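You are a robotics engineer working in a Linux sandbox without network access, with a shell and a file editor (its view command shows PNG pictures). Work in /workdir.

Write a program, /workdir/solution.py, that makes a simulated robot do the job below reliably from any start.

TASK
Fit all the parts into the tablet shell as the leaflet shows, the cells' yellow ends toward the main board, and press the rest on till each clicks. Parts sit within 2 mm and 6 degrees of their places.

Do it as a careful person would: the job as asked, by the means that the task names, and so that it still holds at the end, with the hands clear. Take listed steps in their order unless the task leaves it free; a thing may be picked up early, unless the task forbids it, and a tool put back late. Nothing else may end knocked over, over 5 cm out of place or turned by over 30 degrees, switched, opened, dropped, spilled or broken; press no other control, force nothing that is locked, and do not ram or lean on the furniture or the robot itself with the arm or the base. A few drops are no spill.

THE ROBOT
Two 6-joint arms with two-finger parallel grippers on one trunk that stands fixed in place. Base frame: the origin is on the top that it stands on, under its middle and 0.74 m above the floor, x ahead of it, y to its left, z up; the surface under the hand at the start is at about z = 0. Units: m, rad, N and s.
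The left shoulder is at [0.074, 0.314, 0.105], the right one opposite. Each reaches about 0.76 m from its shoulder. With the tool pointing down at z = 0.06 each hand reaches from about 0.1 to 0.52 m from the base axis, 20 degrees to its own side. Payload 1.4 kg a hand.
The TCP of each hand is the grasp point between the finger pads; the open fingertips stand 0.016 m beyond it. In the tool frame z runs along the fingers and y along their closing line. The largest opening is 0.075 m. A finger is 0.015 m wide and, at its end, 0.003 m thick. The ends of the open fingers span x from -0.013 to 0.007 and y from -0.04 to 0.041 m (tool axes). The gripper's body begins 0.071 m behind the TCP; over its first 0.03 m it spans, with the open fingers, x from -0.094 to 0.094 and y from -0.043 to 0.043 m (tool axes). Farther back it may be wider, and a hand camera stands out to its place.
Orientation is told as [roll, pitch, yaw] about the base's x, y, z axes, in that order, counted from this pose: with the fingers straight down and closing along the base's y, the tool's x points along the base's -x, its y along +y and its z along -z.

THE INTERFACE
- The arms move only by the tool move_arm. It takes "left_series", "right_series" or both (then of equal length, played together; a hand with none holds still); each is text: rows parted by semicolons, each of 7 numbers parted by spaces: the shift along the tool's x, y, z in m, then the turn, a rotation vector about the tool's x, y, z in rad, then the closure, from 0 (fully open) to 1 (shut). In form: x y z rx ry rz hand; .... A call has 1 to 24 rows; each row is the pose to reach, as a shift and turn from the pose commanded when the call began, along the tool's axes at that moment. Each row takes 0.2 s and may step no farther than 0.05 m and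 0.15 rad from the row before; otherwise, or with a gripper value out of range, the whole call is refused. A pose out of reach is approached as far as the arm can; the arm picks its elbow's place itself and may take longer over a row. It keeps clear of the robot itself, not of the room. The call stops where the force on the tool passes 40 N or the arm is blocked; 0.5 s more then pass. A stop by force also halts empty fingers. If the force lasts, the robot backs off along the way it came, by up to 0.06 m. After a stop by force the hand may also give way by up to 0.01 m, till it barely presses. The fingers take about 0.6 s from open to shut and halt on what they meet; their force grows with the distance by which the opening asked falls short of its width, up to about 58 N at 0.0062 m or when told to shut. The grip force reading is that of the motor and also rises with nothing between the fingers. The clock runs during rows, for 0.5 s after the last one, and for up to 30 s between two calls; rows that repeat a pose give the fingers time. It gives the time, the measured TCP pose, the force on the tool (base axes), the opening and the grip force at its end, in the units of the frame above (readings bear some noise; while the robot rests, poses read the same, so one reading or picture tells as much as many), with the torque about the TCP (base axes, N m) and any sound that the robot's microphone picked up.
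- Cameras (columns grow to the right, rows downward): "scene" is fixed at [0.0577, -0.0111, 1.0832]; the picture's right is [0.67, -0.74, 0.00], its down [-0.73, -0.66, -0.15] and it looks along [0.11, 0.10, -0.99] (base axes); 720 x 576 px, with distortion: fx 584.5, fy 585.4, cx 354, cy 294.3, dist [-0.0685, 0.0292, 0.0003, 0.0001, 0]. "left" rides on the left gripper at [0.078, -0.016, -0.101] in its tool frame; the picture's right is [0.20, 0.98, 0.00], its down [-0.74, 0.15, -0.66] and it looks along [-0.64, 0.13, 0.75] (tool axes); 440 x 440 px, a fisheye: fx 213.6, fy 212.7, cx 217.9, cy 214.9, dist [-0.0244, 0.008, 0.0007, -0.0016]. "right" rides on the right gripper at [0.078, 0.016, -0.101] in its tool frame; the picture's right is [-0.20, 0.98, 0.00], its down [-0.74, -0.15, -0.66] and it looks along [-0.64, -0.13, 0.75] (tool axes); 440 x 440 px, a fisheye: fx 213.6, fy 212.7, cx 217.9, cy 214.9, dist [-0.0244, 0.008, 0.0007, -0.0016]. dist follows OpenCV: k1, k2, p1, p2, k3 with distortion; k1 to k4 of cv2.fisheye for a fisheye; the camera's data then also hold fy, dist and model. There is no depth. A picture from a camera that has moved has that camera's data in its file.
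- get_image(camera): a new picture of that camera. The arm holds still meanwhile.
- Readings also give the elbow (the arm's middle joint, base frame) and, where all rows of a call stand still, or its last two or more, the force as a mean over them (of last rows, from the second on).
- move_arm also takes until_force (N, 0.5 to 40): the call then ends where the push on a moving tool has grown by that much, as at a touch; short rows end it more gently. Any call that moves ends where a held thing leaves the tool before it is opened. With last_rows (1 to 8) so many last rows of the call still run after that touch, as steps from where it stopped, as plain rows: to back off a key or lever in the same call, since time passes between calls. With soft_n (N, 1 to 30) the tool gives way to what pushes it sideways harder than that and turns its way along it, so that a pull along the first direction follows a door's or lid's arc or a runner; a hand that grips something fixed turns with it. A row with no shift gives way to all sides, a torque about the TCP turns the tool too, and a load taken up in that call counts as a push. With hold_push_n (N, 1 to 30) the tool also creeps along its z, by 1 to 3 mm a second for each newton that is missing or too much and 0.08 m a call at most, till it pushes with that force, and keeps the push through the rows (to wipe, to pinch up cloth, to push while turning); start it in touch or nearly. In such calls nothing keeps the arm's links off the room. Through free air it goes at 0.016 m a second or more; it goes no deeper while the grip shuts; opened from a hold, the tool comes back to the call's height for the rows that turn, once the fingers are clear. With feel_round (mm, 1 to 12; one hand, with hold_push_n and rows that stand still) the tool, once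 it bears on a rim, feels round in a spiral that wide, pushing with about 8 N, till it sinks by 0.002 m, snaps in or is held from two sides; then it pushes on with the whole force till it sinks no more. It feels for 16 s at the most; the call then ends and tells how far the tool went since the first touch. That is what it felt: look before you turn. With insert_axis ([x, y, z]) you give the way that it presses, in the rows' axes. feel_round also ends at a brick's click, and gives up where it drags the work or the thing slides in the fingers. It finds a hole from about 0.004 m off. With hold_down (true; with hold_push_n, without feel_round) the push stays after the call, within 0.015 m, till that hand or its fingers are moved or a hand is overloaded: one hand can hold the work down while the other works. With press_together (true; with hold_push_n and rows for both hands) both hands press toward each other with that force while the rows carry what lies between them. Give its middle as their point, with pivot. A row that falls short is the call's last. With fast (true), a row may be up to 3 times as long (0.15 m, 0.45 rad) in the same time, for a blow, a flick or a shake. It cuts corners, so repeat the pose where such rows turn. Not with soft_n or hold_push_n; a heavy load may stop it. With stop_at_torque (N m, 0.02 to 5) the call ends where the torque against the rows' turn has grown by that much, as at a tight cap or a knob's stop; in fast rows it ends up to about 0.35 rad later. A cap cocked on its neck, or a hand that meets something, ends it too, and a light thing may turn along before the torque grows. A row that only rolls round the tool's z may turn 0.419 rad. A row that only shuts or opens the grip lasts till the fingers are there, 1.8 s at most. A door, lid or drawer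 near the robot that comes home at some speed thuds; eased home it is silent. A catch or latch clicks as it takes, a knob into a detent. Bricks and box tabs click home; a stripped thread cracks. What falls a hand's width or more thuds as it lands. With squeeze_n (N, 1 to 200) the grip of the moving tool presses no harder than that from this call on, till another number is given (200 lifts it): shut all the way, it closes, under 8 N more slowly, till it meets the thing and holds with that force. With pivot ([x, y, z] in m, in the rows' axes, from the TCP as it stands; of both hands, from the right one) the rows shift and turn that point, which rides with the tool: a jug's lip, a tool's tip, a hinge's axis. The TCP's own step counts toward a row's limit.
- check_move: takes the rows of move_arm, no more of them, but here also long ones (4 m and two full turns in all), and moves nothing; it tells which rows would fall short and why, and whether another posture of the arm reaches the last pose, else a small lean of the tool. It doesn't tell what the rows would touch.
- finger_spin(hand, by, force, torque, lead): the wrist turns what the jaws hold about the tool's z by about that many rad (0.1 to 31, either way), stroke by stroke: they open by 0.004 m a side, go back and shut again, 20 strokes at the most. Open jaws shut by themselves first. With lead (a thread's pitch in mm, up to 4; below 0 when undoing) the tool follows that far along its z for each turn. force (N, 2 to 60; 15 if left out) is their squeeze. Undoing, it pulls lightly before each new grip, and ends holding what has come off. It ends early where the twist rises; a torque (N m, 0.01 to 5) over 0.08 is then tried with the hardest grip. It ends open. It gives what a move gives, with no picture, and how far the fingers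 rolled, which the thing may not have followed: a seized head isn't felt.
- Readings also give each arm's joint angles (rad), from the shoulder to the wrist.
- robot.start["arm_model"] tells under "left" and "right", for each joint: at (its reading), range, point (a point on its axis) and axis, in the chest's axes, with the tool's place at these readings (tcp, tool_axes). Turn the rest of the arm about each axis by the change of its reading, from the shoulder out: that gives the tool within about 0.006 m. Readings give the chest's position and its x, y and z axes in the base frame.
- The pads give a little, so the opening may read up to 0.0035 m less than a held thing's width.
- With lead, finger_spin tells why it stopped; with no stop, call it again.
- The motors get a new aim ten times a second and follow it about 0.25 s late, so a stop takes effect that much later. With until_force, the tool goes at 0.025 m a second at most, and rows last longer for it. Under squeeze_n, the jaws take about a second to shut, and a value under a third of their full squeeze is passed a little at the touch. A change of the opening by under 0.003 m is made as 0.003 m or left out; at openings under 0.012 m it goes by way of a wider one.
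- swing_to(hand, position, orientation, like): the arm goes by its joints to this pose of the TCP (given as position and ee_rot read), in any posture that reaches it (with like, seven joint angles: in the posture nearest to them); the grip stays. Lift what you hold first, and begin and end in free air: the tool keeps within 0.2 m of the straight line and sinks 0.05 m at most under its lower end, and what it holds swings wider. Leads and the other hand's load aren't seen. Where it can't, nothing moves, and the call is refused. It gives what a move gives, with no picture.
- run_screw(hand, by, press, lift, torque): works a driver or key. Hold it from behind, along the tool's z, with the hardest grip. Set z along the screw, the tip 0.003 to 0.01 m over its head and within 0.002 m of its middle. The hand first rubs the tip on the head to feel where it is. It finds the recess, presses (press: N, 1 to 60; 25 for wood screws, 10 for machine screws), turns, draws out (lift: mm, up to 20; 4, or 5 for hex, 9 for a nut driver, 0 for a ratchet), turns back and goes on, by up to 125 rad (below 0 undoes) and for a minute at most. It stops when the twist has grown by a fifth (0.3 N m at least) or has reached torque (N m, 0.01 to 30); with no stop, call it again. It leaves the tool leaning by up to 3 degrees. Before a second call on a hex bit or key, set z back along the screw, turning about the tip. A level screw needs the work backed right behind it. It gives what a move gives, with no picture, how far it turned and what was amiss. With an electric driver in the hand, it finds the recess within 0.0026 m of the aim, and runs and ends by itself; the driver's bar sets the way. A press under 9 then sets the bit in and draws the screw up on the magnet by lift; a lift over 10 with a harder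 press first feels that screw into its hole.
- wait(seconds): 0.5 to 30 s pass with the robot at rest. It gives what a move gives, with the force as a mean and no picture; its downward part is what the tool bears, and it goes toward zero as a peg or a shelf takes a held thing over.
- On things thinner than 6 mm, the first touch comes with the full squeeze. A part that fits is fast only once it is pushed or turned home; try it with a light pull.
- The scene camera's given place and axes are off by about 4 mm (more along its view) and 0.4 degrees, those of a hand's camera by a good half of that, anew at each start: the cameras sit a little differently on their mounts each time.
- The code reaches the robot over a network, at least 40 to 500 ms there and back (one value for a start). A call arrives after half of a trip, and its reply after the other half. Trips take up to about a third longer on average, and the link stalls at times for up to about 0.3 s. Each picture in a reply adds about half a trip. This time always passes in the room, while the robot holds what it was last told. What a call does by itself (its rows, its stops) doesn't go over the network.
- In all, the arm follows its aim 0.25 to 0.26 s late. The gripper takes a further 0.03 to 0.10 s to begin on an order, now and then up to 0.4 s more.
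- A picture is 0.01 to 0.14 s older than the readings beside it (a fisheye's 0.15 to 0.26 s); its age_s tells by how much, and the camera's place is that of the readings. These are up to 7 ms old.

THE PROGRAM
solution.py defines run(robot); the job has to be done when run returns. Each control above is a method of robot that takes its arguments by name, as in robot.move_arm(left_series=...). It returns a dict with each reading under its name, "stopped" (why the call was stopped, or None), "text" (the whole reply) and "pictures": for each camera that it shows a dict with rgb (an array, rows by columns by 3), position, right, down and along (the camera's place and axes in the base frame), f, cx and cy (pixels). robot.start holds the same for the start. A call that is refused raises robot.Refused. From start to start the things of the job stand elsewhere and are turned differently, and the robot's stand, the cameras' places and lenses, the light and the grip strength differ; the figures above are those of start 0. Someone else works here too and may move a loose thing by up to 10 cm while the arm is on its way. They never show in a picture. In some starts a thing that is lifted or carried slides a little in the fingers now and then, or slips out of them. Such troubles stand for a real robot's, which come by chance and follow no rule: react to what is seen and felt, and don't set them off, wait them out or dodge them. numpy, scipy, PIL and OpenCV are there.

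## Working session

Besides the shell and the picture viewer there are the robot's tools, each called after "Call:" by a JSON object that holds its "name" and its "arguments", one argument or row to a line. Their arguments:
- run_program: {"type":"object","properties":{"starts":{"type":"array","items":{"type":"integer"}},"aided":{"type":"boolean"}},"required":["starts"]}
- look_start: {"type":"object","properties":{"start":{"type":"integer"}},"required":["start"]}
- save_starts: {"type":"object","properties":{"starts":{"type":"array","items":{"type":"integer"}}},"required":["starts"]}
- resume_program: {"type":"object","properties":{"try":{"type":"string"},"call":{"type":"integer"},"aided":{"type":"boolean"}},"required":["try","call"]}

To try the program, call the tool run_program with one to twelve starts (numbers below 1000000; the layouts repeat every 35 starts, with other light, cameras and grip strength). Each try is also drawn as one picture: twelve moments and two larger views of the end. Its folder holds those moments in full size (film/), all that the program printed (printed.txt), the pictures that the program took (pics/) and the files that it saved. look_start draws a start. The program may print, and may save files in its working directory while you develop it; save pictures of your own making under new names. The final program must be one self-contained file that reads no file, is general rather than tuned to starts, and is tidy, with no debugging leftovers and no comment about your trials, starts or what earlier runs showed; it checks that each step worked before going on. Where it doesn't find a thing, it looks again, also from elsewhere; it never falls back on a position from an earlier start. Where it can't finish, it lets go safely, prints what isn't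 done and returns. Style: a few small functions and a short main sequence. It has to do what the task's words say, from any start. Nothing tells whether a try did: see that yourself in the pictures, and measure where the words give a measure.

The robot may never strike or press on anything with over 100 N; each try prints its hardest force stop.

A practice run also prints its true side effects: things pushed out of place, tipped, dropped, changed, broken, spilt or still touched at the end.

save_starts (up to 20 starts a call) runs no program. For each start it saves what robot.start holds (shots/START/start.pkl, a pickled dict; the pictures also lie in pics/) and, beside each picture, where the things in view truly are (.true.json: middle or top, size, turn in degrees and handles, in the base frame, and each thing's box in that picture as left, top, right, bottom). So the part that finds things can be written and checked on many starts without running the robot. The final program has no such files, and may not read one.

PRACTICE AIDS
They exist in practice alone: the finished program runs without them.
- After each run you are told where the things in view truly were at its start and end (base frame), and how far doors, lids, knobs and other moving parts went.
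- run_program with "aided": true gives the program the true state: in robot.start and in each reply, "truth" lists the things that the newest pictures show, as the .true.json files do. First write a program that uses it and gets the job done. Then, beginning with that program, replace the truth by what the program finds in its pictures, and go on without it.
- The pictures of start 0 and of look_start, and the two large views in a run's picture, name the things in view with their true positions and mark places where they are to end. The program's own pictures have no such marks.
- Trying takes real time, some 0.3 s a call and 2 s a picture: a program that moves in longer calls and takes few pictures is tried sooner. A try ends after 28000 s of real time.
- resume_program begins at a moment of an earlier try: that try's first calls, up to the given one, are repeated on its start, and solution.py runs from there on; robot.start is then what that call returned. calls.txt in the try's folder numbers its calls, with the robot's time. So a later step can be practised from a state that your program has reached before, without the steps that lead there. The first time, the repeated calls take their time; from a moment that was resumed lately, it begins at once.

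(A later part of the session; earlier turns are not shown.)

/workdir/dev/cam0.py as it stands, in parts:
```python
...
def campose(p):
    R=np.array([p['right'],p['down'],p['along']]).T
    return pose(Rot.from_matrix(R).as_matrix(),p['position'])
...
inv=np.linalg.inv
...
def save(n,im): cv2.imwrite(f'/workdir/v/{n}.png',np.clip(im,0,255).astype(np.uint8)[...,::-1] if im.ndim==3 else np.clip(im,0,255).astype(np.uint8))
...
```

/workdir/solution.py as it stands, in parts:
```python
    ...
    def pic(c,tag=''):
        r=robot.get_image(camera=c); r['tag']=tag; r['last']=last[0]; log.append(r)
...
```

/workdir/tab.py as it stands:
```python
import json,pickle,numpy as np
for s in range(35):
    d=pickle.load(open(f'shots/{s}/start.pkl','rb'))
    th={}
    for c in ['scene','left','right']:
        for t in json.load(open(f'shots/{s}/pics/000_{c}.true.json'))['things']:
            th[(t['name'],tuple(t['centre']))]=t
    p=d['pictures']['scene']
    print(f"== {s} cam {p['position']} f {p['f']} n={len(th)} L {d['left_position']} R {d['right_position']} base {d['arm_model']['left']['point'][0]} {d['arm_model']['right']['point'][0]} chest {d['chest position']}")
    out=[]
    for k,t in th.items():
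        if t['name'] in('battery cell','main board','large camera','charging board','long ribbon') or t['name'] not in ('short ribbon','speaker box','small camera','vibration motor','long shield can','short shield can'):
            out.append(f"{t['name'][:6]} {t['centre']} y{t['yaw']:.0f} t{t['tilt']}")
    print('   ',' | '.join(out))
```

View /workdir/v/a.png

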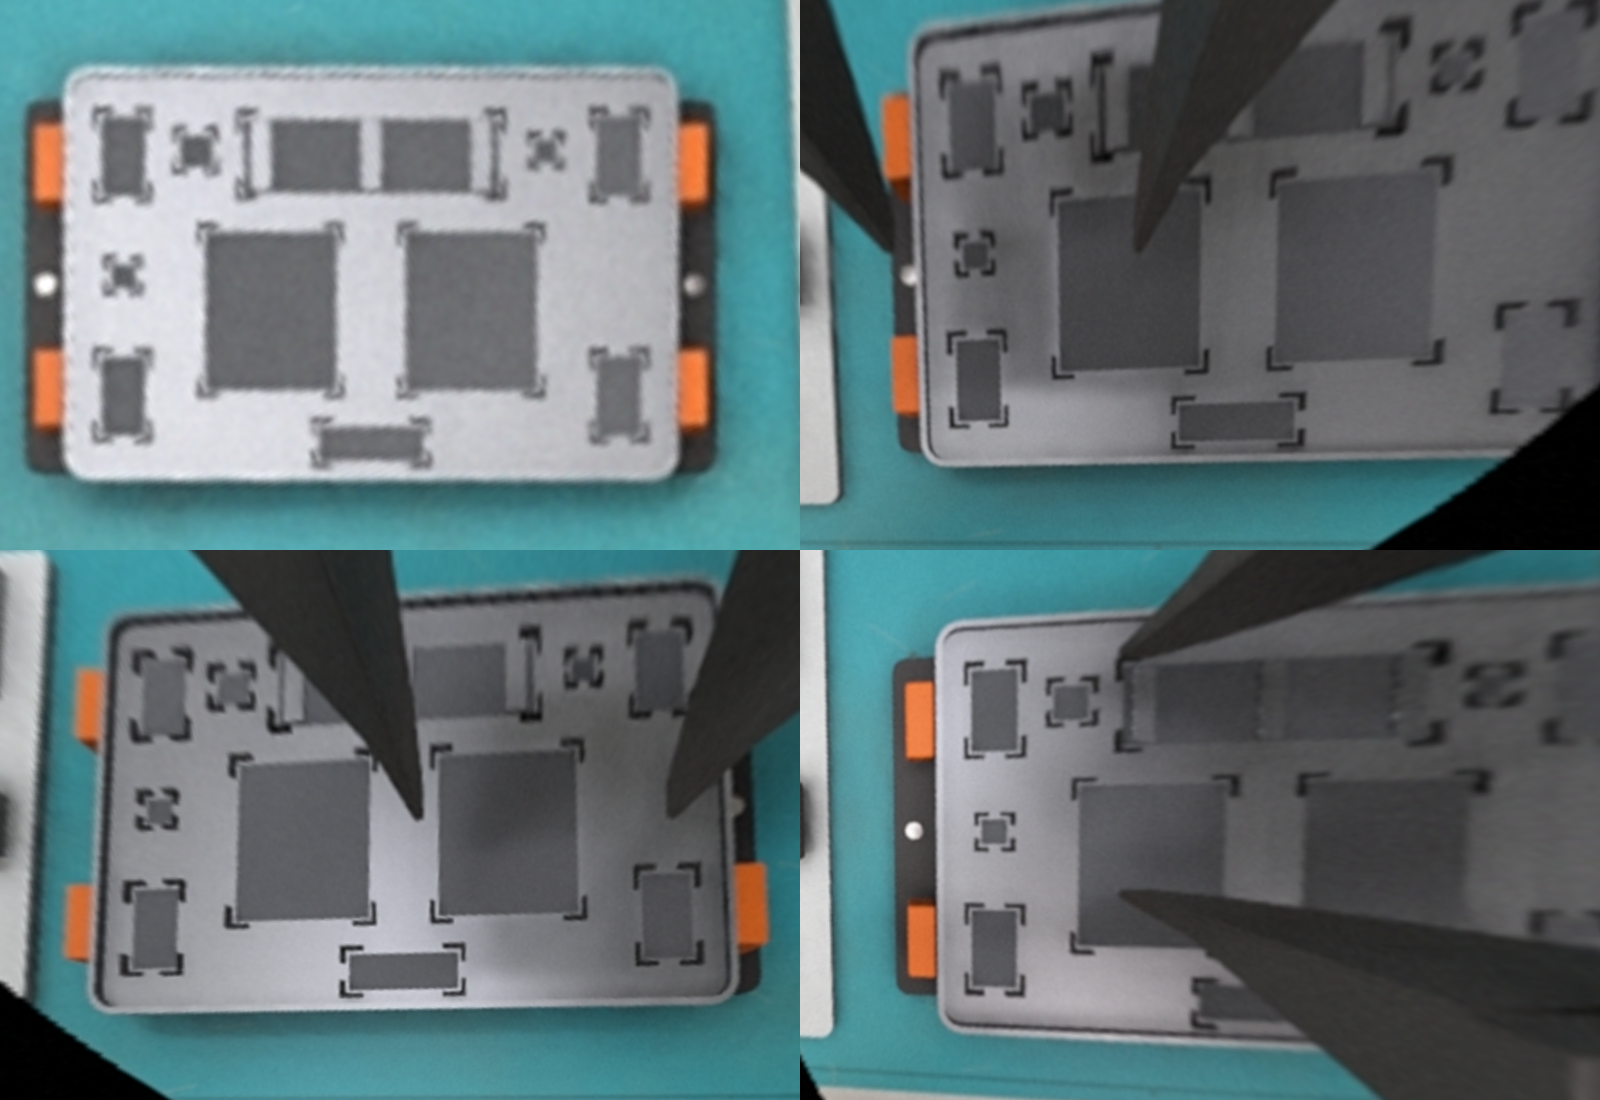

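```bash
cd /workdir
cd dev; cat > vis.py <<'E'
import numpy as np, cv2
from numpy.linalg import inv, norm
from scipy.spatial.transform import Rotation
MM = 1e-3

def turn(v):
    return cv2.Rodrigues(np.asarray(v, float))[0]
def frame(p=(0, 0, 0), r=(0, 0, 0)):
    T = np.eye(4)
    T[:3, :3] = r if np.ndim(r) == 2 else turn(r)
    T[:3, 3] = p
    return T
def twist(T):
    return np.r_[T[:3, 3], Rotation.from_matrix(T[:3, :3]).as_rotvec()]
def apply(T, X):
    return np.asarray(X) @ T[:3, :3].T + T[:3, 3]
def unit(v):
    return v / (norm(v, axis=-1, keepdims=True) + 1e-12)
def adjoint(T):
    R, A = T[:3, :3], np.zeros((6, 6))
    A[:3, :3] = A[3:, 3:] = R
    A[:3, 3:] = np.cross(T[:3, 3], R.T).T
    return A

YCC = np.array([[1/3, 1/3, 1/3], [.5, -.5, 0], [.25, .25, -.5]])

class Solid:
    """Convex solid between two rings of corners (mm). paint: (r,g,b,spread)"""
    def __init__(s, low, high, top, side=None, edges='tbv'):
        low, high = np.array(low) * MM, np.array(high) * MM
        s.corners = np.r_[low, high]
        nl, nh = np.roll(low, -1, 0), np.roll(high, -1, 0)
        n = np.r_[[[0, 0, 1], [0, 0, -1]], unit(np.cross(nl - low, high - low))]
        s.normals = n
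        s.offsets = (n @ s.corners.T).max(1)
        side = side or tuple(.6 * np.array(top[:3])) + (top[3] * .7 + 12,)
        paint = np.array([top] + [side] * (len(n) - 1), float)
        s.paint = np.c_[paint[:, :3] @ YCC.T, paint[:, 3]]
        s.face = np.arange(len(n)) if len(low) <= 4 else np.minimum(np.arange(len(n)), 2)
        e = {'t': np.stack([high, nh], 1), 'b': np.stack([low, nl], 1), 'v': np.stack([low, high], 1)}
        s.edges = np.concatenate([e[k] for k in edges] + [np.zeros((0, 2, 3))])

def outline(w, h, r=0):
    if not r:
        return np.array([[1, 1], [-1, 1], [-1, -1], [1, -1]]) * (w / 2, h / 2)
    a = (np.arange(16) + .5) * np.pi / 8
    c = np.c_[np.cos(a), np.sin(a)]
    return np.sign(c) * (w / 2 - r, h / 2 - r) + c * r * 1.013
def box(x, y, w, h, z0, z1, top, side=None, r=0, edges=None):
    o = outline(w, h, r) + (x, y)
    if edges is None:
        edges = 'tb' if z1 - z0 > 2.5 else 't'
    return Solid(np.c_[o, [z0] * len(o)], np.c_[o, [z1] * len(o)], top, side, edges)

class Node:
    def __init__(s, world, name, parent, base, spread, solids=()):
        s.name, s.parent, s.base, s.fix = name, parent, base, np.eye(4)
        s.solids = list(solids)
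        s.at = world.grow(s, spread)
    def pose(s):
        return (s.parent.pose() if s.parent else np.eye(4)) @ s.base @ s.fix
    def chain(s):
        return (s.parent.chain() if s.parent else []) + [s]

class World:
    def __init__(s):
        s.nodes, s.P = [], np.zeros((0, 0))
    def grow(s, node, spread):
        n = len(s.P)
        s.nodes.append(node)
        s.P = np.pad(s.P, (0, 6))
        s.P[n:, n:] = np.diag(np.square(spread))
        return slice(n, n + 6)
    def relative(s, node, ref):
        """Jacobian of node's pose (own axes) relative to ref by the state."""
        A, back = np.zeros((6, len(s.P))), inv(node.pose())
        for sign, chain in ((1, node.chain()), (-1, ref.chain() if ref else [])):
            for n in chain:
                A[:, n.at] += sign * adjoint(back @ n.pose())
        return A
    def shift(s, dx):
        for n in s.nodes:
            d = dx[n.at]
            if d.any():
                n.fix = n.fix @ frame(d[:3], d[3:])

class View:
    def __init__(s, pic):
        s.pic, s.f = pic, pic['f']
        s.ycc = pic['rgb'].astype(np.float32) @ YCC.T.astype(np.float32)
        s.gain, s.blur = np.ones(3), 0.9
        h, w = s.ycc.shape[:2]
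        s.free = np.zeros((h, w), np.uint8)
        s.free[2:-2, 2:-2] = 1
        if pic['model'] == 'fisheye':
            v, u = np.mgrid[:h, :w]
            s.free[(np.hypot(u - pic['cx'], v - pic['cy']) > 219) | ((v > 296) & (abs(u - 218) < 135))] = 0
    def project(s, X):
        p, (x, y, z) = s.pic, np.moveaxis(X, -1, 0)
        d = p['dist']
        if p['model'] == 'fisheye':
            r = np.hypot(x, y) + 1e-12
            t = np.minimum(np.arctan2(r, z), 1.7); q = t * t
            k = t * (1 + q * (d[0] + q * (d[1] + q * (d[2] + q * d[3])))) / r
            u, v = x * k, y * k
        else:
            z = np.maximum(z, 1e-3); x, y = x / z, y / z
            q = np.minimum(x * x + y * y, 1.2)
            k = 1 + q * (d[0] + q * (d[1] + q * d[4]))
            u = x * k + 2 * d[2] * x * y + d[3] * (q + 2 * x * x)
            v = y * k + 2 * d[3] * x * y + d[2] * (q + 2 * y * y)
        return np.stack([p['f'] * u + p['cx'], p['fy'] * v + p['cy']], -1).astype(np.float32)
    def sample(s, img, X, how=cv2.INTER_LINEAR):
        return cv2.remap(img, s.project(X), None, how)

ANY = (120, 0, 0, 70)

def cast(rays, placed, slack):
    """rays [N,M,3]; placed: (body index, camera-from-body, solid). Returns face id, paint, depth, body of face."""
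    mid = unit(rays[:, rays.shape[1] // 2])
    depth, label = np.full(rays.shape[:2], np.inf, np.float32), np.zeros(rays.shape[:2], int)
    paints, owner, index, count = [np.array([ANY], float)], [-1], [-1], 1
    rays = rays.astype(np.float32)
    for k, (b, T, s) in enumerate(placed):
        n = s.normals @ T[:3, :3].T
        d = (s.offsets + n @ T[:3, 3]).astype(np.float32)
        c = unit(apply(T, s.corners)); axis = unit(c.sum(0))
        near = np.flatnonzero(mid @ axis > np.cos(min(3, np.arccos(min(1, (c @ axis).min())) + slack)))
        front = d < 0
        if len(near) and front.any():
            along = np.tensordot(n.astype(np.float32), rays[near], (1, 2))
            enter = d[front, None, None] / np.minimum(along[front], -1e-9)
            leave = (d[~front, None, None] / np.maximum(along[~front], 1e-9)).min(0)
            t = enter.max(0)
            i, j = np.nonzero((t < leave) & (t < depth[near]))
            depth[near[i], j] = t[i, j]
            label[near[i], j] = count + s.face[front][enter[:, i, j].argmax(0)]
        paints.append(s.paint); owner += [b] * len(s.paint); index += [k] * len(s.paint); count += len(s.paint)
    return label, np.concatenate(paints), depth, np.array(owner), np.array(index)

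HALF, FINE = 4, 1 / 3
TAPS = np.arange(-HALF, HALF + 1.)
SPOTS = (np.arange(-19, 19) + .5) * FINE

def edge_points(view, placed, px, gap, only):
    rows = [(k, apply(T, s.edges)) for k, (b, T, s) in enumerate(placed) if only is None or b in only]
    E = np.concatenate([e for _, e in rows] + [np.zeros((0, 2, 3))]); k = np.concatenate([[k] * len(e) for k, e in rows] + [[]]).astype(int)
    span = norm(unit(E[:, 0]) - unit(E[:, 1]), axis=1) / px
    count = np.where(span < 2, 0, np.maximum(1, np.round(np.minimum(span / gap, 1.3 * np.sqrt(span))))).astype(int)
    i = np.repeat(np.arange(len(E)), count)
    u = (np.arange(len(i)) - np.repeat(np.cumsum(count) - count, count) + 1) / (count[i] + 1)
    X = E[i, 0] + (E[i, 1] - E[i, 0]) * u[:, None]
    return X, unit(np.cross(X, E[i, 1] - E[i, 0])), k[i]

def profiles(view, bodies, poses, scale, reach, step, only=None):
    """Likelihood of each visible model edge point lying at each offset across the edge."""
    px = scale / view.f
    placed = [(b, T, s) for b, (body, T) in enumerate(zip(bodies, poses)) for s in body.solids]
    X, n, k = edge_points(view, placed, px, 4, only)
    if not len(X): return None
    d = unit(X)
    ok = view.sample(view.free, d[:, None] + n[:, None] * np.array([-HALF, HALF])[:, None] * px, cv2.INTER_NEAREST).all(1)
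    X, n, k, d = X[ok], n[ok], k[ok], d[ok]
    if not len(X): return None
    label, paint, depth, owner, index = cast(d[:, None] + n[:, None] * np.array([-.1, .1])[:, None] * px, placed, 2 * px)
    ok = (label[:, 0] != label[:, 1]) & ((index[label] == k[:, None]) & (abs(depth - norm(X, axis=1)[:, None]) < 2 * MM)).any(1)
    X, n, k, d = X[ok], n[ok], k[ok], d[ok]
    if not len(X): return None
    body = np.array([p[0] for p in placed])[k]
    label, paint, depth, owner, index = cast(d[:, None] + n[:, None] * SPOTS[:, None] * px, placed, 8 * px)
    sigma = np.hypot(view.blur / scale, .5 * (scale > 1))
    G = np.exp(-.5 * ((TAPS[:, None] - SPOTS) / sigma) ** 2); G = (G / G.sum(1, keepdims=True)).astype(np.float32)
    colour = paint[label].astype(np.float32)
    mean = G @ colour[..., :3]
    same = (label[:, :, None] == label[:, None, :]) * colour[:, :, 3:] ** 2
    K = G @ same @ G.T
    cut = label[:, 1:] != label[:, :-1]
    front = np.where(depth[:, 1:] < depth[:, :-1], owner[label[:, 1:]], owner[label[:, :-1]])
    jump = abs(np.diff(colour[..., 0], axis=1)) + colour[:, 1:, 3] + colour[:, :-1, 3]
    loose = (cut * jump * np.where(front != body[:, None], 2., 0.1)) ** 2
    H = (G[:, 1:] + G[:, :-1]) / 2
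    K = K + (H * loose[:, None]) @ H.T
    level = mean[..., 0].mean(1)[:, None, None]
    smooth = np.exp(-.5 * ((TAPS[:, None] - TAPS) / 4) ** 2)
    Ky = K + .04 * mean[..., :1] * mean[:, None, :, 0] + (.1 * level) ** 2 * smooth + NOISE ** 2 * np.eye(len(TAPS))
    Kc = .1 * K + .05 * mean[..., 1:] @ mean[..., 1:].transpose(0, 2, 1) + 9 * smooth + NOISE ** 2 * np.eye(len(TAPS))
    grid = np.arange(-reach - HALF, reach + HALF + 1e-6, step)
    img = view.ycc if scale == 1 else cv2.GaussianBlur(view.ycc, (0, 0), .5 * scale)
    rays, t = d[:, None] + n[:, None] * grid[:, None] * px, np.cross(d, n)[:, None] * px
    seen = sum(view.sample(img, rays + t * o, cv2.INTER_CUBIC) for o in (-.8, 0, .8)) / 3
    shifts = np.arange(-reach, reach + 1e-6, step)
    seen = seen[:, np.arange(len(shifts))[:, None] + np.round((TAPS + HALF) / step).astype(int)]
    rgb_seen = seen[:, len(shifts) // 2].mean(1) @ inv(YCC).T; rgb_mean = mean.mean(1) @ inv(YCC).T
    gain = np.median(rgb_seen.sum(1) / rgb_mean.sum(1))
    view.gain = gain
    r = seen / np.float32(max(gain, .2)) - mean[:, None]
    Wy, Wc = inv(Ky).astype(np.float32), inv(Kc).astype(np.float32)
    cost = sum(((r[..., c] @ W) * r[..., c]).sum(-1) for c, W in enumerate((Wy, Wc, Wc)))
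    like = -SHARP * np.log(cost + 12)
    like = np.exp(like - like.max(1, keepdims=True))
    return dict(X=X, n=n, body=body, like=like, shifts=shifts * px, px=px, cost=cost, solid=k, gain=gain)
NOISE, SHARP = 2.5, 6

def pull(m, s0, sigma):
    """gradient and information of the smoothed robust log-likelihood of each point at offset s0"""
    e = (m['shifts'] - s0[:, None]) / sigma
    g = np.exp(-.5 * e * e)
    p = m['like'] * g
    total = p.sum(1) + 1e-9
    floor = .02 * sigma / (m['shifts'][1] - m['shifts'][0]) * m['like'].sum(1) / len(m['shifts']) * 10
    inlier = total / (total + floor)
    mu = (p * e).sum(1) / total
    var = (p * e * e).sum(1) / total - mu * mu
    return inlier * mu / sigma, inlier * np.clip(1 - var, .1, 1) / sigma ** 2, inlier

def fit(world, view, camera, bodies, stages, only=None, commit=True):
    x = np.zeros(len(world.P))
    for scale, reach, step, sigmas, pan in stages:
        back = inv(camera.pose())
        poses = [back @ b.pose() for b in bodies]
        m = profiles(view, bodies, poses, scale, reach, step, only)
        if m is None: return None
        used, which = np.unique(m['body'], return_inverse=True)
        A = np.concatenate([adjoint(poses[b]) @ world.relative(bodies[b], camera) for b in used])
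        J = np.zeros((len(which), len(used), 6))
        J[np.arange(len(which)), which] = np.c_[m['n'], np.cross(m['X'], m['n'])] / norm(m['X'], axis=1)[:, None]
        J = J.reshape(len(which), -1)
        PA = world.P @ A.T; S = A @ PA; y0 = A @ x
        s0 = np.zeros(len(J))
        if pan:
            g = np.arange(-reach, reach + .1, 1.) * m['px']
            offs = np.stack(np.meshgrid(g, g), -1).reshape(-1, 2)
            axis = unit(unit(m['X']).mean(0)); e1 = unit(np.cross(axis, [0, 1, 0])); e2 = np.cross(axis, e1)
            s = offs @ np.array([e1, e2]) @ np.cross(unit(m['X']), m['n']).T
            curve = cv2.GaussianBlur(m['like'], (0, 0), 1 / step, sigmaY=1e-3)
            curve = np.log(curve / curve.mean(1, keepdims=True) + .3)
            at = np.clip(np.round((s / m['px'] + reach) / step), 0, curve.shape[1] - 1).astype(int)
            s0 = s[curve[np.arange(len(J)), at].sum(1).argmax()]
        for sg in sigmas:
            g, w, inlier = pull(m, s0, sg * m['px'])
            Hm = TRUST * (J.T * w) @ J
            lam = np.linalg.solve(np.eye(len(S)) + Hm @ S, TRUST * J.T @ (g + w * s0) + Hm @ y0)
            s0 = J @ (S @ lam - y0)
        world.shift(PA @ lam - x); x = PA @ lam
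    if commit:
        world.P -= PA @ np.linalg.solve(np.eye(len(S)) + Hm @ S, Hm @ PA.T)
        world.P = (world.P + world.P.T) / 2
    m.update(s0=s0, g=g, w=w, inlier=inlier)
    return m
TRUST = .3
WIDE = [(4, 8, .5, [2, 1.5, 1.5, 1, 1, .7], True), (2, 5, .5, [2, 1.5, 1, 1, .7, .7], False)]
NEAR = [(1, 7, .5, [2.5, 2, 1.5, 1.2, 1, .7, .7], True), (1, 3, .25, [1, .7, .7, .5, .5], False), (1, 2, .25, [.5, .4, .4, .4], False)]

def render(view, bodies, poses, k=2, roi=None):
    """dev: picture of the model"""
    p = view.pic; h, w = p['rgb'].shape[:2]
    u0, v0, u1, v1 = roi or (0, 0, w, h)
    v, u = np.mgrid[v0 * k:v1 * k, u0 * k:u1 * k]; u = ((u + .5) / k - .5 - p['cx']) / p['f']; v = ((v + .5) / k - .5 - p['cy']) / p['fy']
    rd = np.hypot(u, v) + 1e-9; t = rd.copy(); d = p['dist']
    for _ in range(6):
        q = t * t; t = rd / (1 + q * (d[0] + q * (d[1] + q * (d[2] + q * d[3])))) if p['model'] == 'fisheye' else rd / (1 + q * (d[0] + q * d[1]))
    if p['model'] != 'fisheye': t = np.arctan(t)
    rays = np.stack([u / rd * np.sin(t), v / rd * np.sin(t), np.cos(t)], -1)
    placed = [(b, T, s) for b, (body, T) in enumerate(zip(bodies, poses)) for s in body.solids]
    label, paint, *_ = cast(rays.reshape(-1, 1, 3), placed, .01)
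    return (paint[label[:, 0], :3] @ inv(YCC).T).reshape(*u.shape, 3)

def overlay(view, m, k=3, roi=None):
    im = cv2.resize(view.pic['rgb'], None, fx=k, fy=k, interpolation=cv2.INTER_CUBIC)
    if m is not None:
        uv = (view.project(unit(m['X']) + m['n'] * m['s0'][:, None]) + .5) * k - .5
        good = m['w'] * (.4 * m['px']) ** 2
        for (u, v), g in zip(uv, good):
            cv2.circle(im, (int(u * 16), int(v * 16)), 16, (0, 255, 0) if g > .3 else (255, 255, 0) if g > .095 else (255, 0, 0), -1, cv2.LINE_AA, 4)
    if roi: im = im[roi[1] * k:roi[3] * k, roi[0] * k:roi[2] * k]
    return im
E
cat > models.py <<'E'
from vis import *
ALU=(140,140,148,25); PATCH=(88,88,93,12); BLACK=(35,35,37,10); ORANGE=(215,105,40,20); WHITE=(195,198,198,12); STEEL=(150,148,145,60)
D=dict(floor=17,rim=4,sw=247,sh=166,guide_h=2,guide_t=1.2,clear=.6,cellx=40,celly=-15,spx=99,spy=48,camx=70,camy=50,boardy=48,chy=-68,inset=1,
       clampx=129,clampy=45,clampw=12,clamph=32,clampz=17,wall=2)
def shell(D=D):
    g=type('G',(),D); z=g.floor
    S=[box(0,0,276,150,0,6,(50,48,48,12),edges=''),box(0,0,g.sw,g.sh,6,z,ALU,r=10,edges='')]
    for s in (-1,1):
        S+=[box(s*(g.sw-g.wall)/2,0,g.wall,g.sh-20,z-3,z+g.rim,ALU,edges='t'),box(0,s*(g.sh-g.wall)/2,g.sw-20,g.wall,z-3,z+g.rim,ALU,edges='t')]
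        S+=[box(s*g.clampx,t*g.clampy,g.clampw,g.clamph,6,g.clampz,ORANGE,edges='t') for t in (-1,1)]
    seats=[(s*g.cellx,g.celly,55,66) for s in (-1,1)]+[(s*g.spx,t*g.spy,20,34) for s in (-1,1) for t in (-1,1)]
    seats+=[(-g.camx,g.camy,15,15),(g.camx,g.camy,11,11),(-g.spx,0,12,12),(0,g.chy,44,16),(0,g.boardy,104,32)]
    for x,y,w,h in seats:
        S.append(box(x,y,w-2*g.inset,h-2*g.inset,z,z+.05,PATCH,edges='t' if w<100 else ''))
        a,b=w/2+g.clear,h/2+g.clear; t=g.guide_t; la,lb=min(7,w*.28),min(7,h*.28)
        for sx in (-1,1):
            for sy in (-1,1):
                S+=[box(x+sx*(a+t-(la+t)/2),y+sy*(b+t/2),la+t,t,z,z+g.guide_h,BLACK,BLACK),box(x+sx*(a+t/2),y+sy*(b-lb/2),t,lb,z,z+g.guide_h,BLACK,BLACK)]
    return S
E
cat > t1.py <<'E'
import time,pickle
from cam0 import save,grid,campose
import cam0
from models import *
st,log=pickle.load(open('../runs/005_start1/log.pkl','rb'))
ims=[];out={}
for i,r in enumerate(log):
    if r['tag']!='shell': continue
    p=list(r['pictures'].values())[0]
    w=World()
    cam=Node(w,'cam',None,campose(p),[.01]*3+[.05]*3)
    sh=Node(w,'shell',None,frame([.311,-.0085,0],[0,0,-np.pi/2]),[0]*6,shell())
    v=View(p);t=time.time()
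    m=fit(w,v,cam,[sh],WIDE[:1]+WIDE+NEAR)
    good=m['w']*(.4*m['px'])**2
    print(i,len(m['X']),round(time.time()-t,2),(good>.3).mean().round(2),twist(cam.fix).round(4),np.median(m['cost'].min(1)).round(1),round(m['gain'],2))
    ims.append(overlay(v,m,1));out[i]=cam.pose()
pickle.dump(out,open('shellcams.pkl','wb'))
save('a',grid([i[:300] for i in ims],4))
E
python3 t1.py
```

```text
16 583 0.24 0.11 [ 0.0113 -0.03   -0.0453 -0.0312 -0.027   0.0558] 25.0 0.78
17 478 0.19 0.11 [ 0.0292  0.0329 -0.0089  0.0341  0.0226 -0.0113] 28.0 0.82
18 254 0.13 0.08 [ 0.0158  0.0281 -0.013  -0.0155  0.0481  0.0332] 19.1 1.2
19 186 0.12 0.06 [-0.0013  0.005   0.0104 -0.0821 -0.0103  0.0347] 25.6 0.77
20 647 0.23 0.13 [-0.0144 -0.0034 -0.0431  0.0052 -0.0645  0.0791] 28.7 0.93
21 671 0.22 0.11 [-0.0062  0.0091 -0.016   0.0239  0.0284 -0.0051] 23.6 0.88
22 575 0.21 0.1 [-0.0273 -0.0143 -0.0124 -0.0921 -0.0721  0.0865] 23.1 1.06
23 522 0.2 0.13 [-0.0019 -0.0247 -0.0262  0.016  -0.0396 -0.0198] 22.8 0.69
24 536 0.21 0.19 [ 0.0459  0.0112 -0.0024 -0.0041 -0.1032 -0.0352] 22.2 0.9
33 562 0.23 0.14 [ 0.0152 -0.0205 -0.0673 -0.0033  0.0912 -0.0934] 24.8 0.77
34 422 0.18 0.11 [ 0.002   0.0141  0.0005 -0.0562 -0.0363  0.0621] 28.0 0.86
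35 242 0.12 0.09 [-0.0031  0.0157  0.0145 -0.0192  0.0115 -0.0502] 26.3 1.04
36 231 0.14 0.09 [ 0.0085  0.0222 -0.0084 -0.0854 -0.0241  0.1243] 27.9 0.96
37 524 0.21 0.1 [ 0.022   0.0155 -0.0327 -0.1752  0.0145  0.0235] 23.7 0.87
38 632 0.24 0.15 [ 0.0048  0.0044 -0.0187 -0.1417  0.1248  0.0732] 27.8 0.83
39 635 0.22 0.14 [ 0.0138  0.0066 -0.0037  0.2494 -0.1284 -0.0107] 25.1 1.02
40 576 0.24 0.73 [ 0.0068 -0.0185 -0.0071 -0.0409  0.0384  0.0441] 15.5 0.87
41 475 0.19 0.11 [-0.0312  0.0157 -0.0098  0.0432 -0.1104  0.0063] 30.8 0.87
```

View /workdir/v/a.png

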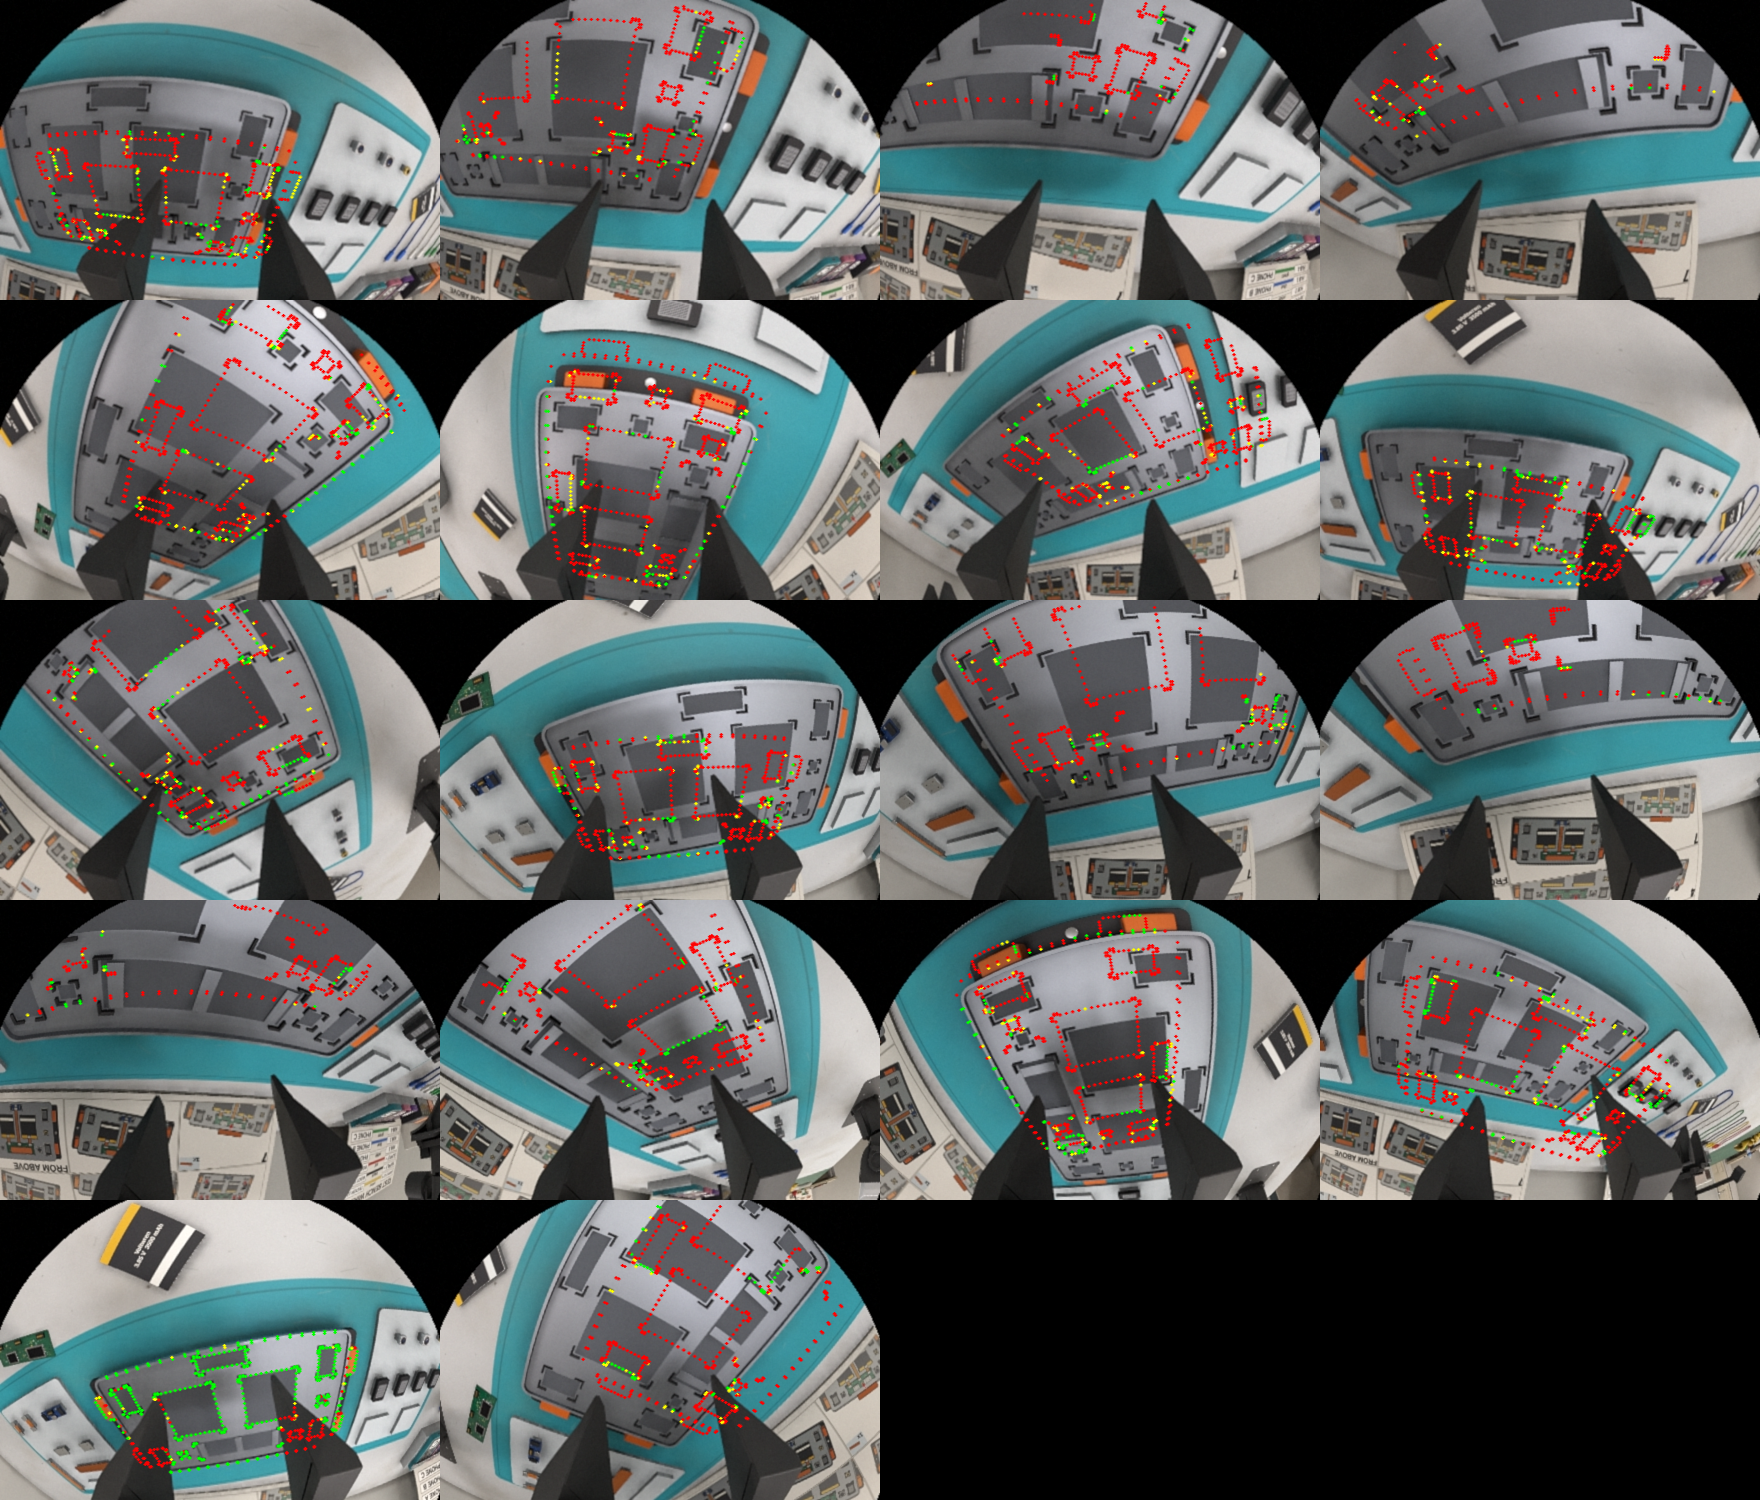

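```bash
cd /workdir/dev; python3 - <<'E'
import re
s=open('vis.py').read()
a=s.index('def edge_points'); b=s.index('def render')
new='''def edge_points(view, bodies, poses, only):
    """Points on the model's visible edges: camera coordinates, edge direction and body index."""
    px = 1 / view.f
    placed = [(b, T, s) for b, (body, T) in enumerate(zip(bodies, poses)) for s in body.solids]
    rows = [(k, apply(T, s.edges)) for k, (b, T, s) in enumerate(placed) if only is None or bodies[b] in only]
    E = np.concatenate([e for _, e in rows]); k = np.concatenate([[k] * len(e) for k, e in rows]).astype(int)
    span = norm(unit(E[:, 0]) - unit(E[:, 1]), axis=1) / px
    count = np.where(span < 1.5, 0, np.maximum(1, np.round(span / 5))).astype(int)
    i = np.repeat(np.arange(len(E)), count)
    u = (np.arange(len(i)) - np.repeat(np.cumsum(count) - count, count) + .5) / count[i]
    t = E[i, 1] - E[i, 0]
    X, k = E[i, 0] + t * u[:, None], k[i]
    n = unit(np.cross(X, t))
    across = lambda o: unit(X)[:, None] + n[:, None] * np.array([-o, o])[:, None] * px
    if len(X):
        ok = view.sample(view.free, across(HALF), cv2.INTER_NEAREST).all(1)
        X, n, k = X[ok], n[ok], k[ok]
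    if len(X):
        label, paint, depth, owner, index = cast(across(.1), placed, 2 * px)
        ok = (label[:, 0] != label[:, 1]) & ((index[label] == k[:, None]) & (abs(depth - norm(X, axis=1)[:, None]) < 2 * MM)).any(1)
        X, n, k = X[ok], n[ok], k[ok]
    return X, n, np.array([p[0] for p in placed])[k], placed

def profiles(view, X, n, body, placed, reach, step):
    """Likelihood of each edge point lying at each offset across its edge."""
    px, d = 1 / view.f, unit(X)
    label, paint, depth, owner, index = cast(d[:, None] + n[:, None] * SPOTS[:, None] * px, placed, 8 * px)
    G = np.exp(-.5 * ((TAPS[:, None] - SPOTS) / view.blur) ** 2); G = (G / G.sum(1, keepdims=True)).astype(np.float32)
    colour = paint[label].astype(np.float32)
    mean = G @ colour[..., :3]
    same = (label[:, :, None] == label[:, None, :]) * colour[:, :, 3:] ** 2
    K = G @ same @ G.T
    cut = label[:, 1:] != label[:, :-1]
    front = np.where(depth[:, 1:] < depth[:, :-1], owner[label[:, 1:]], owner[label[:, :-1]])
    jump = abs(np.diff(colour[..., 0], axis=1)) + colour[:, 1:, 3] + colour[:, :-1, 3]
    loose = (cut * jump * np.where(front != body[:, None], 2., 0.1)) ** 2
    H = (G[:, 1:] + G[:, :-1]) / 2
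    K = K + (H * loose[:, None]) @ H.T
    level = mean[..., 0].mean(1)[:, None, None]
    smooth = np.exp(-.5 * ((TAPS[:, None] - TAPS) / 4) ** 2)
    Ky = K + .04 * mean[..., :1] * mean[:, None, :, 0] + (.1 * level) ** 2 * smooth + NOISE ** 2 * np.eye(len(TAPS))
    Kc = .1 * K + .05 * mean[..., 1:] @ mean[..., 1:].transpose(0, 2, 1) + 9 * smooth + NOISE ** 2 * np.eye(len(TAPS))
    grid = np.arange(-reach - HALF, reach + HALF + 1e-6, step)
    rays, t = d[:, None] + n[:, None] * grid[:, None] * px, np.cross(d, n)[:, None] * px
    seen = sum(view.sample(view.ycc, rays + t * o, cv2.INTER_CUBIC) for o in (-.8, .8)) / 2
    shifts = np.arange(-reach, reach + 1e-6, step)
    seen = seen[:, np.arange(len(shifts))[:, None] + np.round((TAPS + HALF) / step).astype(int)]
    r = seen - mean[:, None]
    Wy, Wc = inv(Ky).astype(np.float32), inv(Kc).astype(np.float32)
    cost = sum(((r[..., c] @ W) * r[..., c]).sum(-1) for c, W in enumerate((Wy, Wc, Wc)))
    like = -SHARP * np.log(cost + 12)
    return shifts, np.exp(like - like.max(1, keepdims=True)), cost
NOISE, SHARP = 2.5, 6

def pull(shifts, like, s0, sigma):
    """gradient and information of the smoothed robust log-likelihood of each point at offset s0"""
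    e = (shifts - s0[:, None]) / sigma
    p = like * np.exp(-.5 * e * e)
    total = p.sum(1) + 1e-9
    inlier = total / (total + .2 * sigma / (shifts[1] - shifts[0]) * like.mean(1))
    mu = (p * e).sum(1) / total
    sharp = np.clip(1 - (p * e * e).sum(1) / total + mu * mu, .1, 1)
    return inlier * mu / sigma, inlier * sharp / sigma ** 2

def linearise(world, view, camera, bodies, only):
    back = inv(camera.pose())
    poses = [back @ b.pose() for b in bodies]
    X, n, body, placed = edge_points(view, bodies, poses, only)
    if not len(X): return None
    used, which = np.unique(body, return_inverse=True)
    A = np.concatenate([adjoint(poses[b]) @ world.relative(bodies[b], camera) for b in used])
    def rows(n):
        J = np.zeros((len(X), len(used), 6))
        J[np.arange(len(X)), which] = np.c_[n, np.cross(X, n)] * view.f / norm(X, axis=1)[:, None]
        return J.reshape(len(X), -1)
    return X, n, body, placed, A, rows

def search(world, view, camera, bodies, only, x, rng, tries=1200):
    """Coarse alignment: sample poses from their uncertainty and keep those whose edges run along the picture's."""
    lin = linearise(world, view, camera, bodies, only)
    if lin is None: return x
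    X, n, body, placed, A, rows = lin
    d = unit(X); t = np.cross(d, n)
    uv = view.project(d); dn, dt = view.project(d + n / view.f) - uv, view.project(d + t / view.f) - uv
    Jn, Jt = rows(n), rows(t)
    PA = world.P @ A.T
    val, vec = np.linalg.eigh(A @ PA); keep = val > 1e-10
    L = vec[:, keep] * np.sqrt(val[keep])
    flow = (dn[:, :, None] * (Jn @ L)[:, None] + dt[:, :, None] * (Jt @ L)[:, None]).reshape(2 * len(X), -1)
    z0 = (vec[:, keep].T @ A @ x) / np.sqrt(val[keep])
    angle = 2 * np.arctan2(dt[:, 1], dt[:, 0]); want = -np.c_[np.cos(angle), np.sin(angle)].astype(np.float32)
    mean, cov = z0, np.eye(len(z0))
    for k in range(8):
        spread = np.sqrt(np.einsum('ij,jk,ik->', flow, cov, flow) / len(flow))
        if spread < 1: break
        z = rng.multivariate_normal(mean, cov, tries, method='eigh'); z[0] = mean
        at = ((z - z0) @ flow.T).reshape(tries, -1, 2).astype(np.float32) + uv
        field = cv2.GaussianBlur(view.lines, (0, 0), np.clip(spread / 4, 1, 5))
        score = np.einsum('hij,ij->h', cv2.remap(field, at, None, cv2.INTER_NEAREST), want) / len(X)
        best = z[np.argsort(-score)[:tries // 50]]
        mean, cov = best.mean(0), .15 * cov + 1.2 * np.atleast_2d(np.cov(best.T))
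    new = PA @ (vec[:, keep] / np.sqrt(val[keep])) @ best[:5].mean(0) if k else x
    world.shift(new - x)
    return new

def fit(world, view, camera, bodies, stages, only=None, commit=True, coarse=1):
    x = np.zeros(len(world.P)); rng = np.random.default_rng(0)
    for _ in range(coarse):
        x = search(world, view, camera, bodies, only, x, rng)
    for reach, step, sigmas in stages:
        lin = linearise(world, view, camera, bodies, only)
        if lin is None: return None
        X, n, body, placed, A, rows = lin
        shifts, like, cost = profiles(view, X, n, body, placed, reach, step)
        J = rows(n)
        PA = world.P @ A.T; S = A @ PA; y0 = A @ x
        s0 = np.zeros(len(J))
        for sg in sigmas:
            g, w = pull(shifts, like, s0, sg)
            Hm = TRUST * (J.T * w) @ J
            lam = np.linalg.solve(np.eye(len(S)) + Hm @ S, TRUST * J.T @ (g + w * s0) + Hm @ y0)
            s0 = J @ (S @ lam - y0)
        world.shift(PA @ lam - x); x = PA @ lam
    if commit:
        world.P -= PA @ np.linalg.solve(np.eye(len(S)) + Hm @ S, Hm @ PA.T)
        world.P = (world.P + world.P.T) / 2
    return dict(X=X, n=n, body=body, s0=s0, g=g, w=w, good=w * sg ** 2, cost=cost, like=like, shifts=shifts, J=J)
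TRUST = .3
NEAR = [(6, .5, [2.5, 2, 1.5, 1.2, 1, .7, .7]), (3, .25, [1, .7, .7, .5, .5]), (2, .25, [.5, .4, .4, .4])]

'''
s=s[:a]+new+s[b:]
s=s.replace("m['n'] * m['s0'][:, None])","m['n'] * m['s0'][:, None] / view.f)").replace("good = m['w'] * (.4 * m['px']) ** 2","good = m['good']")
s=s.replace("    def project(s, X):","""        soft = cv2.GaussianBlur(s.ycc, (0, 0), .7) * np.float32([1, 1.5, 1.5])
        gx, gy = cv2.Sobel(soft, -1, 1, 0) / 8, cv2.Sobel(soft, -1, 0, 1) / 8
        s.lines = np.dstack([(gx * gx - gy * gy).sum(2), 2 * (gx * gy).sum(2)]) * (s.free / ((gx * gx + gy * gy).sum(2) + 25))[..., None]
    def project(s, X):""")
open('vis.py','w').write(s)
s=open('t1.py').read()
s=s.replace("WIDE[:1]+WIDE+NEAR)","NEAR[:1]+NEAR)").replace("m['w']*(.4*m['px'])**2","m['good']").replace(",round(m['gain'],2)","")
open('t1.py','w').write(s)
E
python3 t1.py
```

```text
16 722 0.23 0.88 [ 0.0087  0.0043 -0.0003  0.0285  0.0664  0.0744] 8.4
17 643 0.22 0.88 [ 0.0102  0.0007 -0.001   0.033   0.0535  0.0812] 11.3
18 455 0.17 0.87 [ 0.0132 -0.0036 -0.0025  0.0247  0.0223  0.0739] 13.5
19 502 0.17 0.78 [ 0.0135 -0.0058 -0.0077  0.0458  0.036   0.0763] 12.8
20 871 0.27 0.73 [ 0.0139 -0.0029 -0.0149  0.1068  0.0157  0.019 ] 12.4
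21 704 0.27 0.76 [ 0.0136 -0.0009 -0.0164  0.1107 -0.0264 -0.0065] 9.7
22 726 0.23 0.82 [ 0.017  -0.0009 -0.0075  0.0823  0.0421  0.0598] 10.9
23 660 0.21 0.75 [0.0109 0.0045 0.0044 0.0108 0.0757 0.0779] 8.7
24 625 0.18 0.87 [ 0.0027  0.0019  0.0081 -0.0324  0.0554  0.0664] 11.5
33 767 0.21 0.4 [ 0.0051 -0.026  -0.0116 -0.0852  0.0293  0.0493] 21.9
34 669 0.18 0.86 [ 0.0049 -0.0143 -0.0099 -0.0578  0.0379  0.0456] 17.5
35 408 0.14 0.62 [ 0.0121 -0.015  -0.0105 -0.0973 -0.021   0.0333] 21.0
36 477 0.15 0.67 [ 0.009  -0.0136 -0.0103 -0.111   0.0358  0.0147] 20.5
37 728 0.22 0.43 [ 0.0156 -0.0067 -0.0104 -0.0499  0.0011  0.002 ] 23.1
38 856 0.22 0.51 [ 0.0231 -0.0122  0.008  -0.095  -0.0479 -0.0584] 26.9
39 674 0.21 0.55 [ 0.0219 -0.0187 -0.0091 -0.0854  0.0031  0.0024] 21.1
40 611 0.2 0.38 [ 0.0043 -0.0293 -0.0114 -0.0745  0.0462  0.0396] 14.8
41 679 0.18 0.86 [-0.0057 -0.0082 -0.0082  0.0034  0.0431  0.0519] 22.2
```

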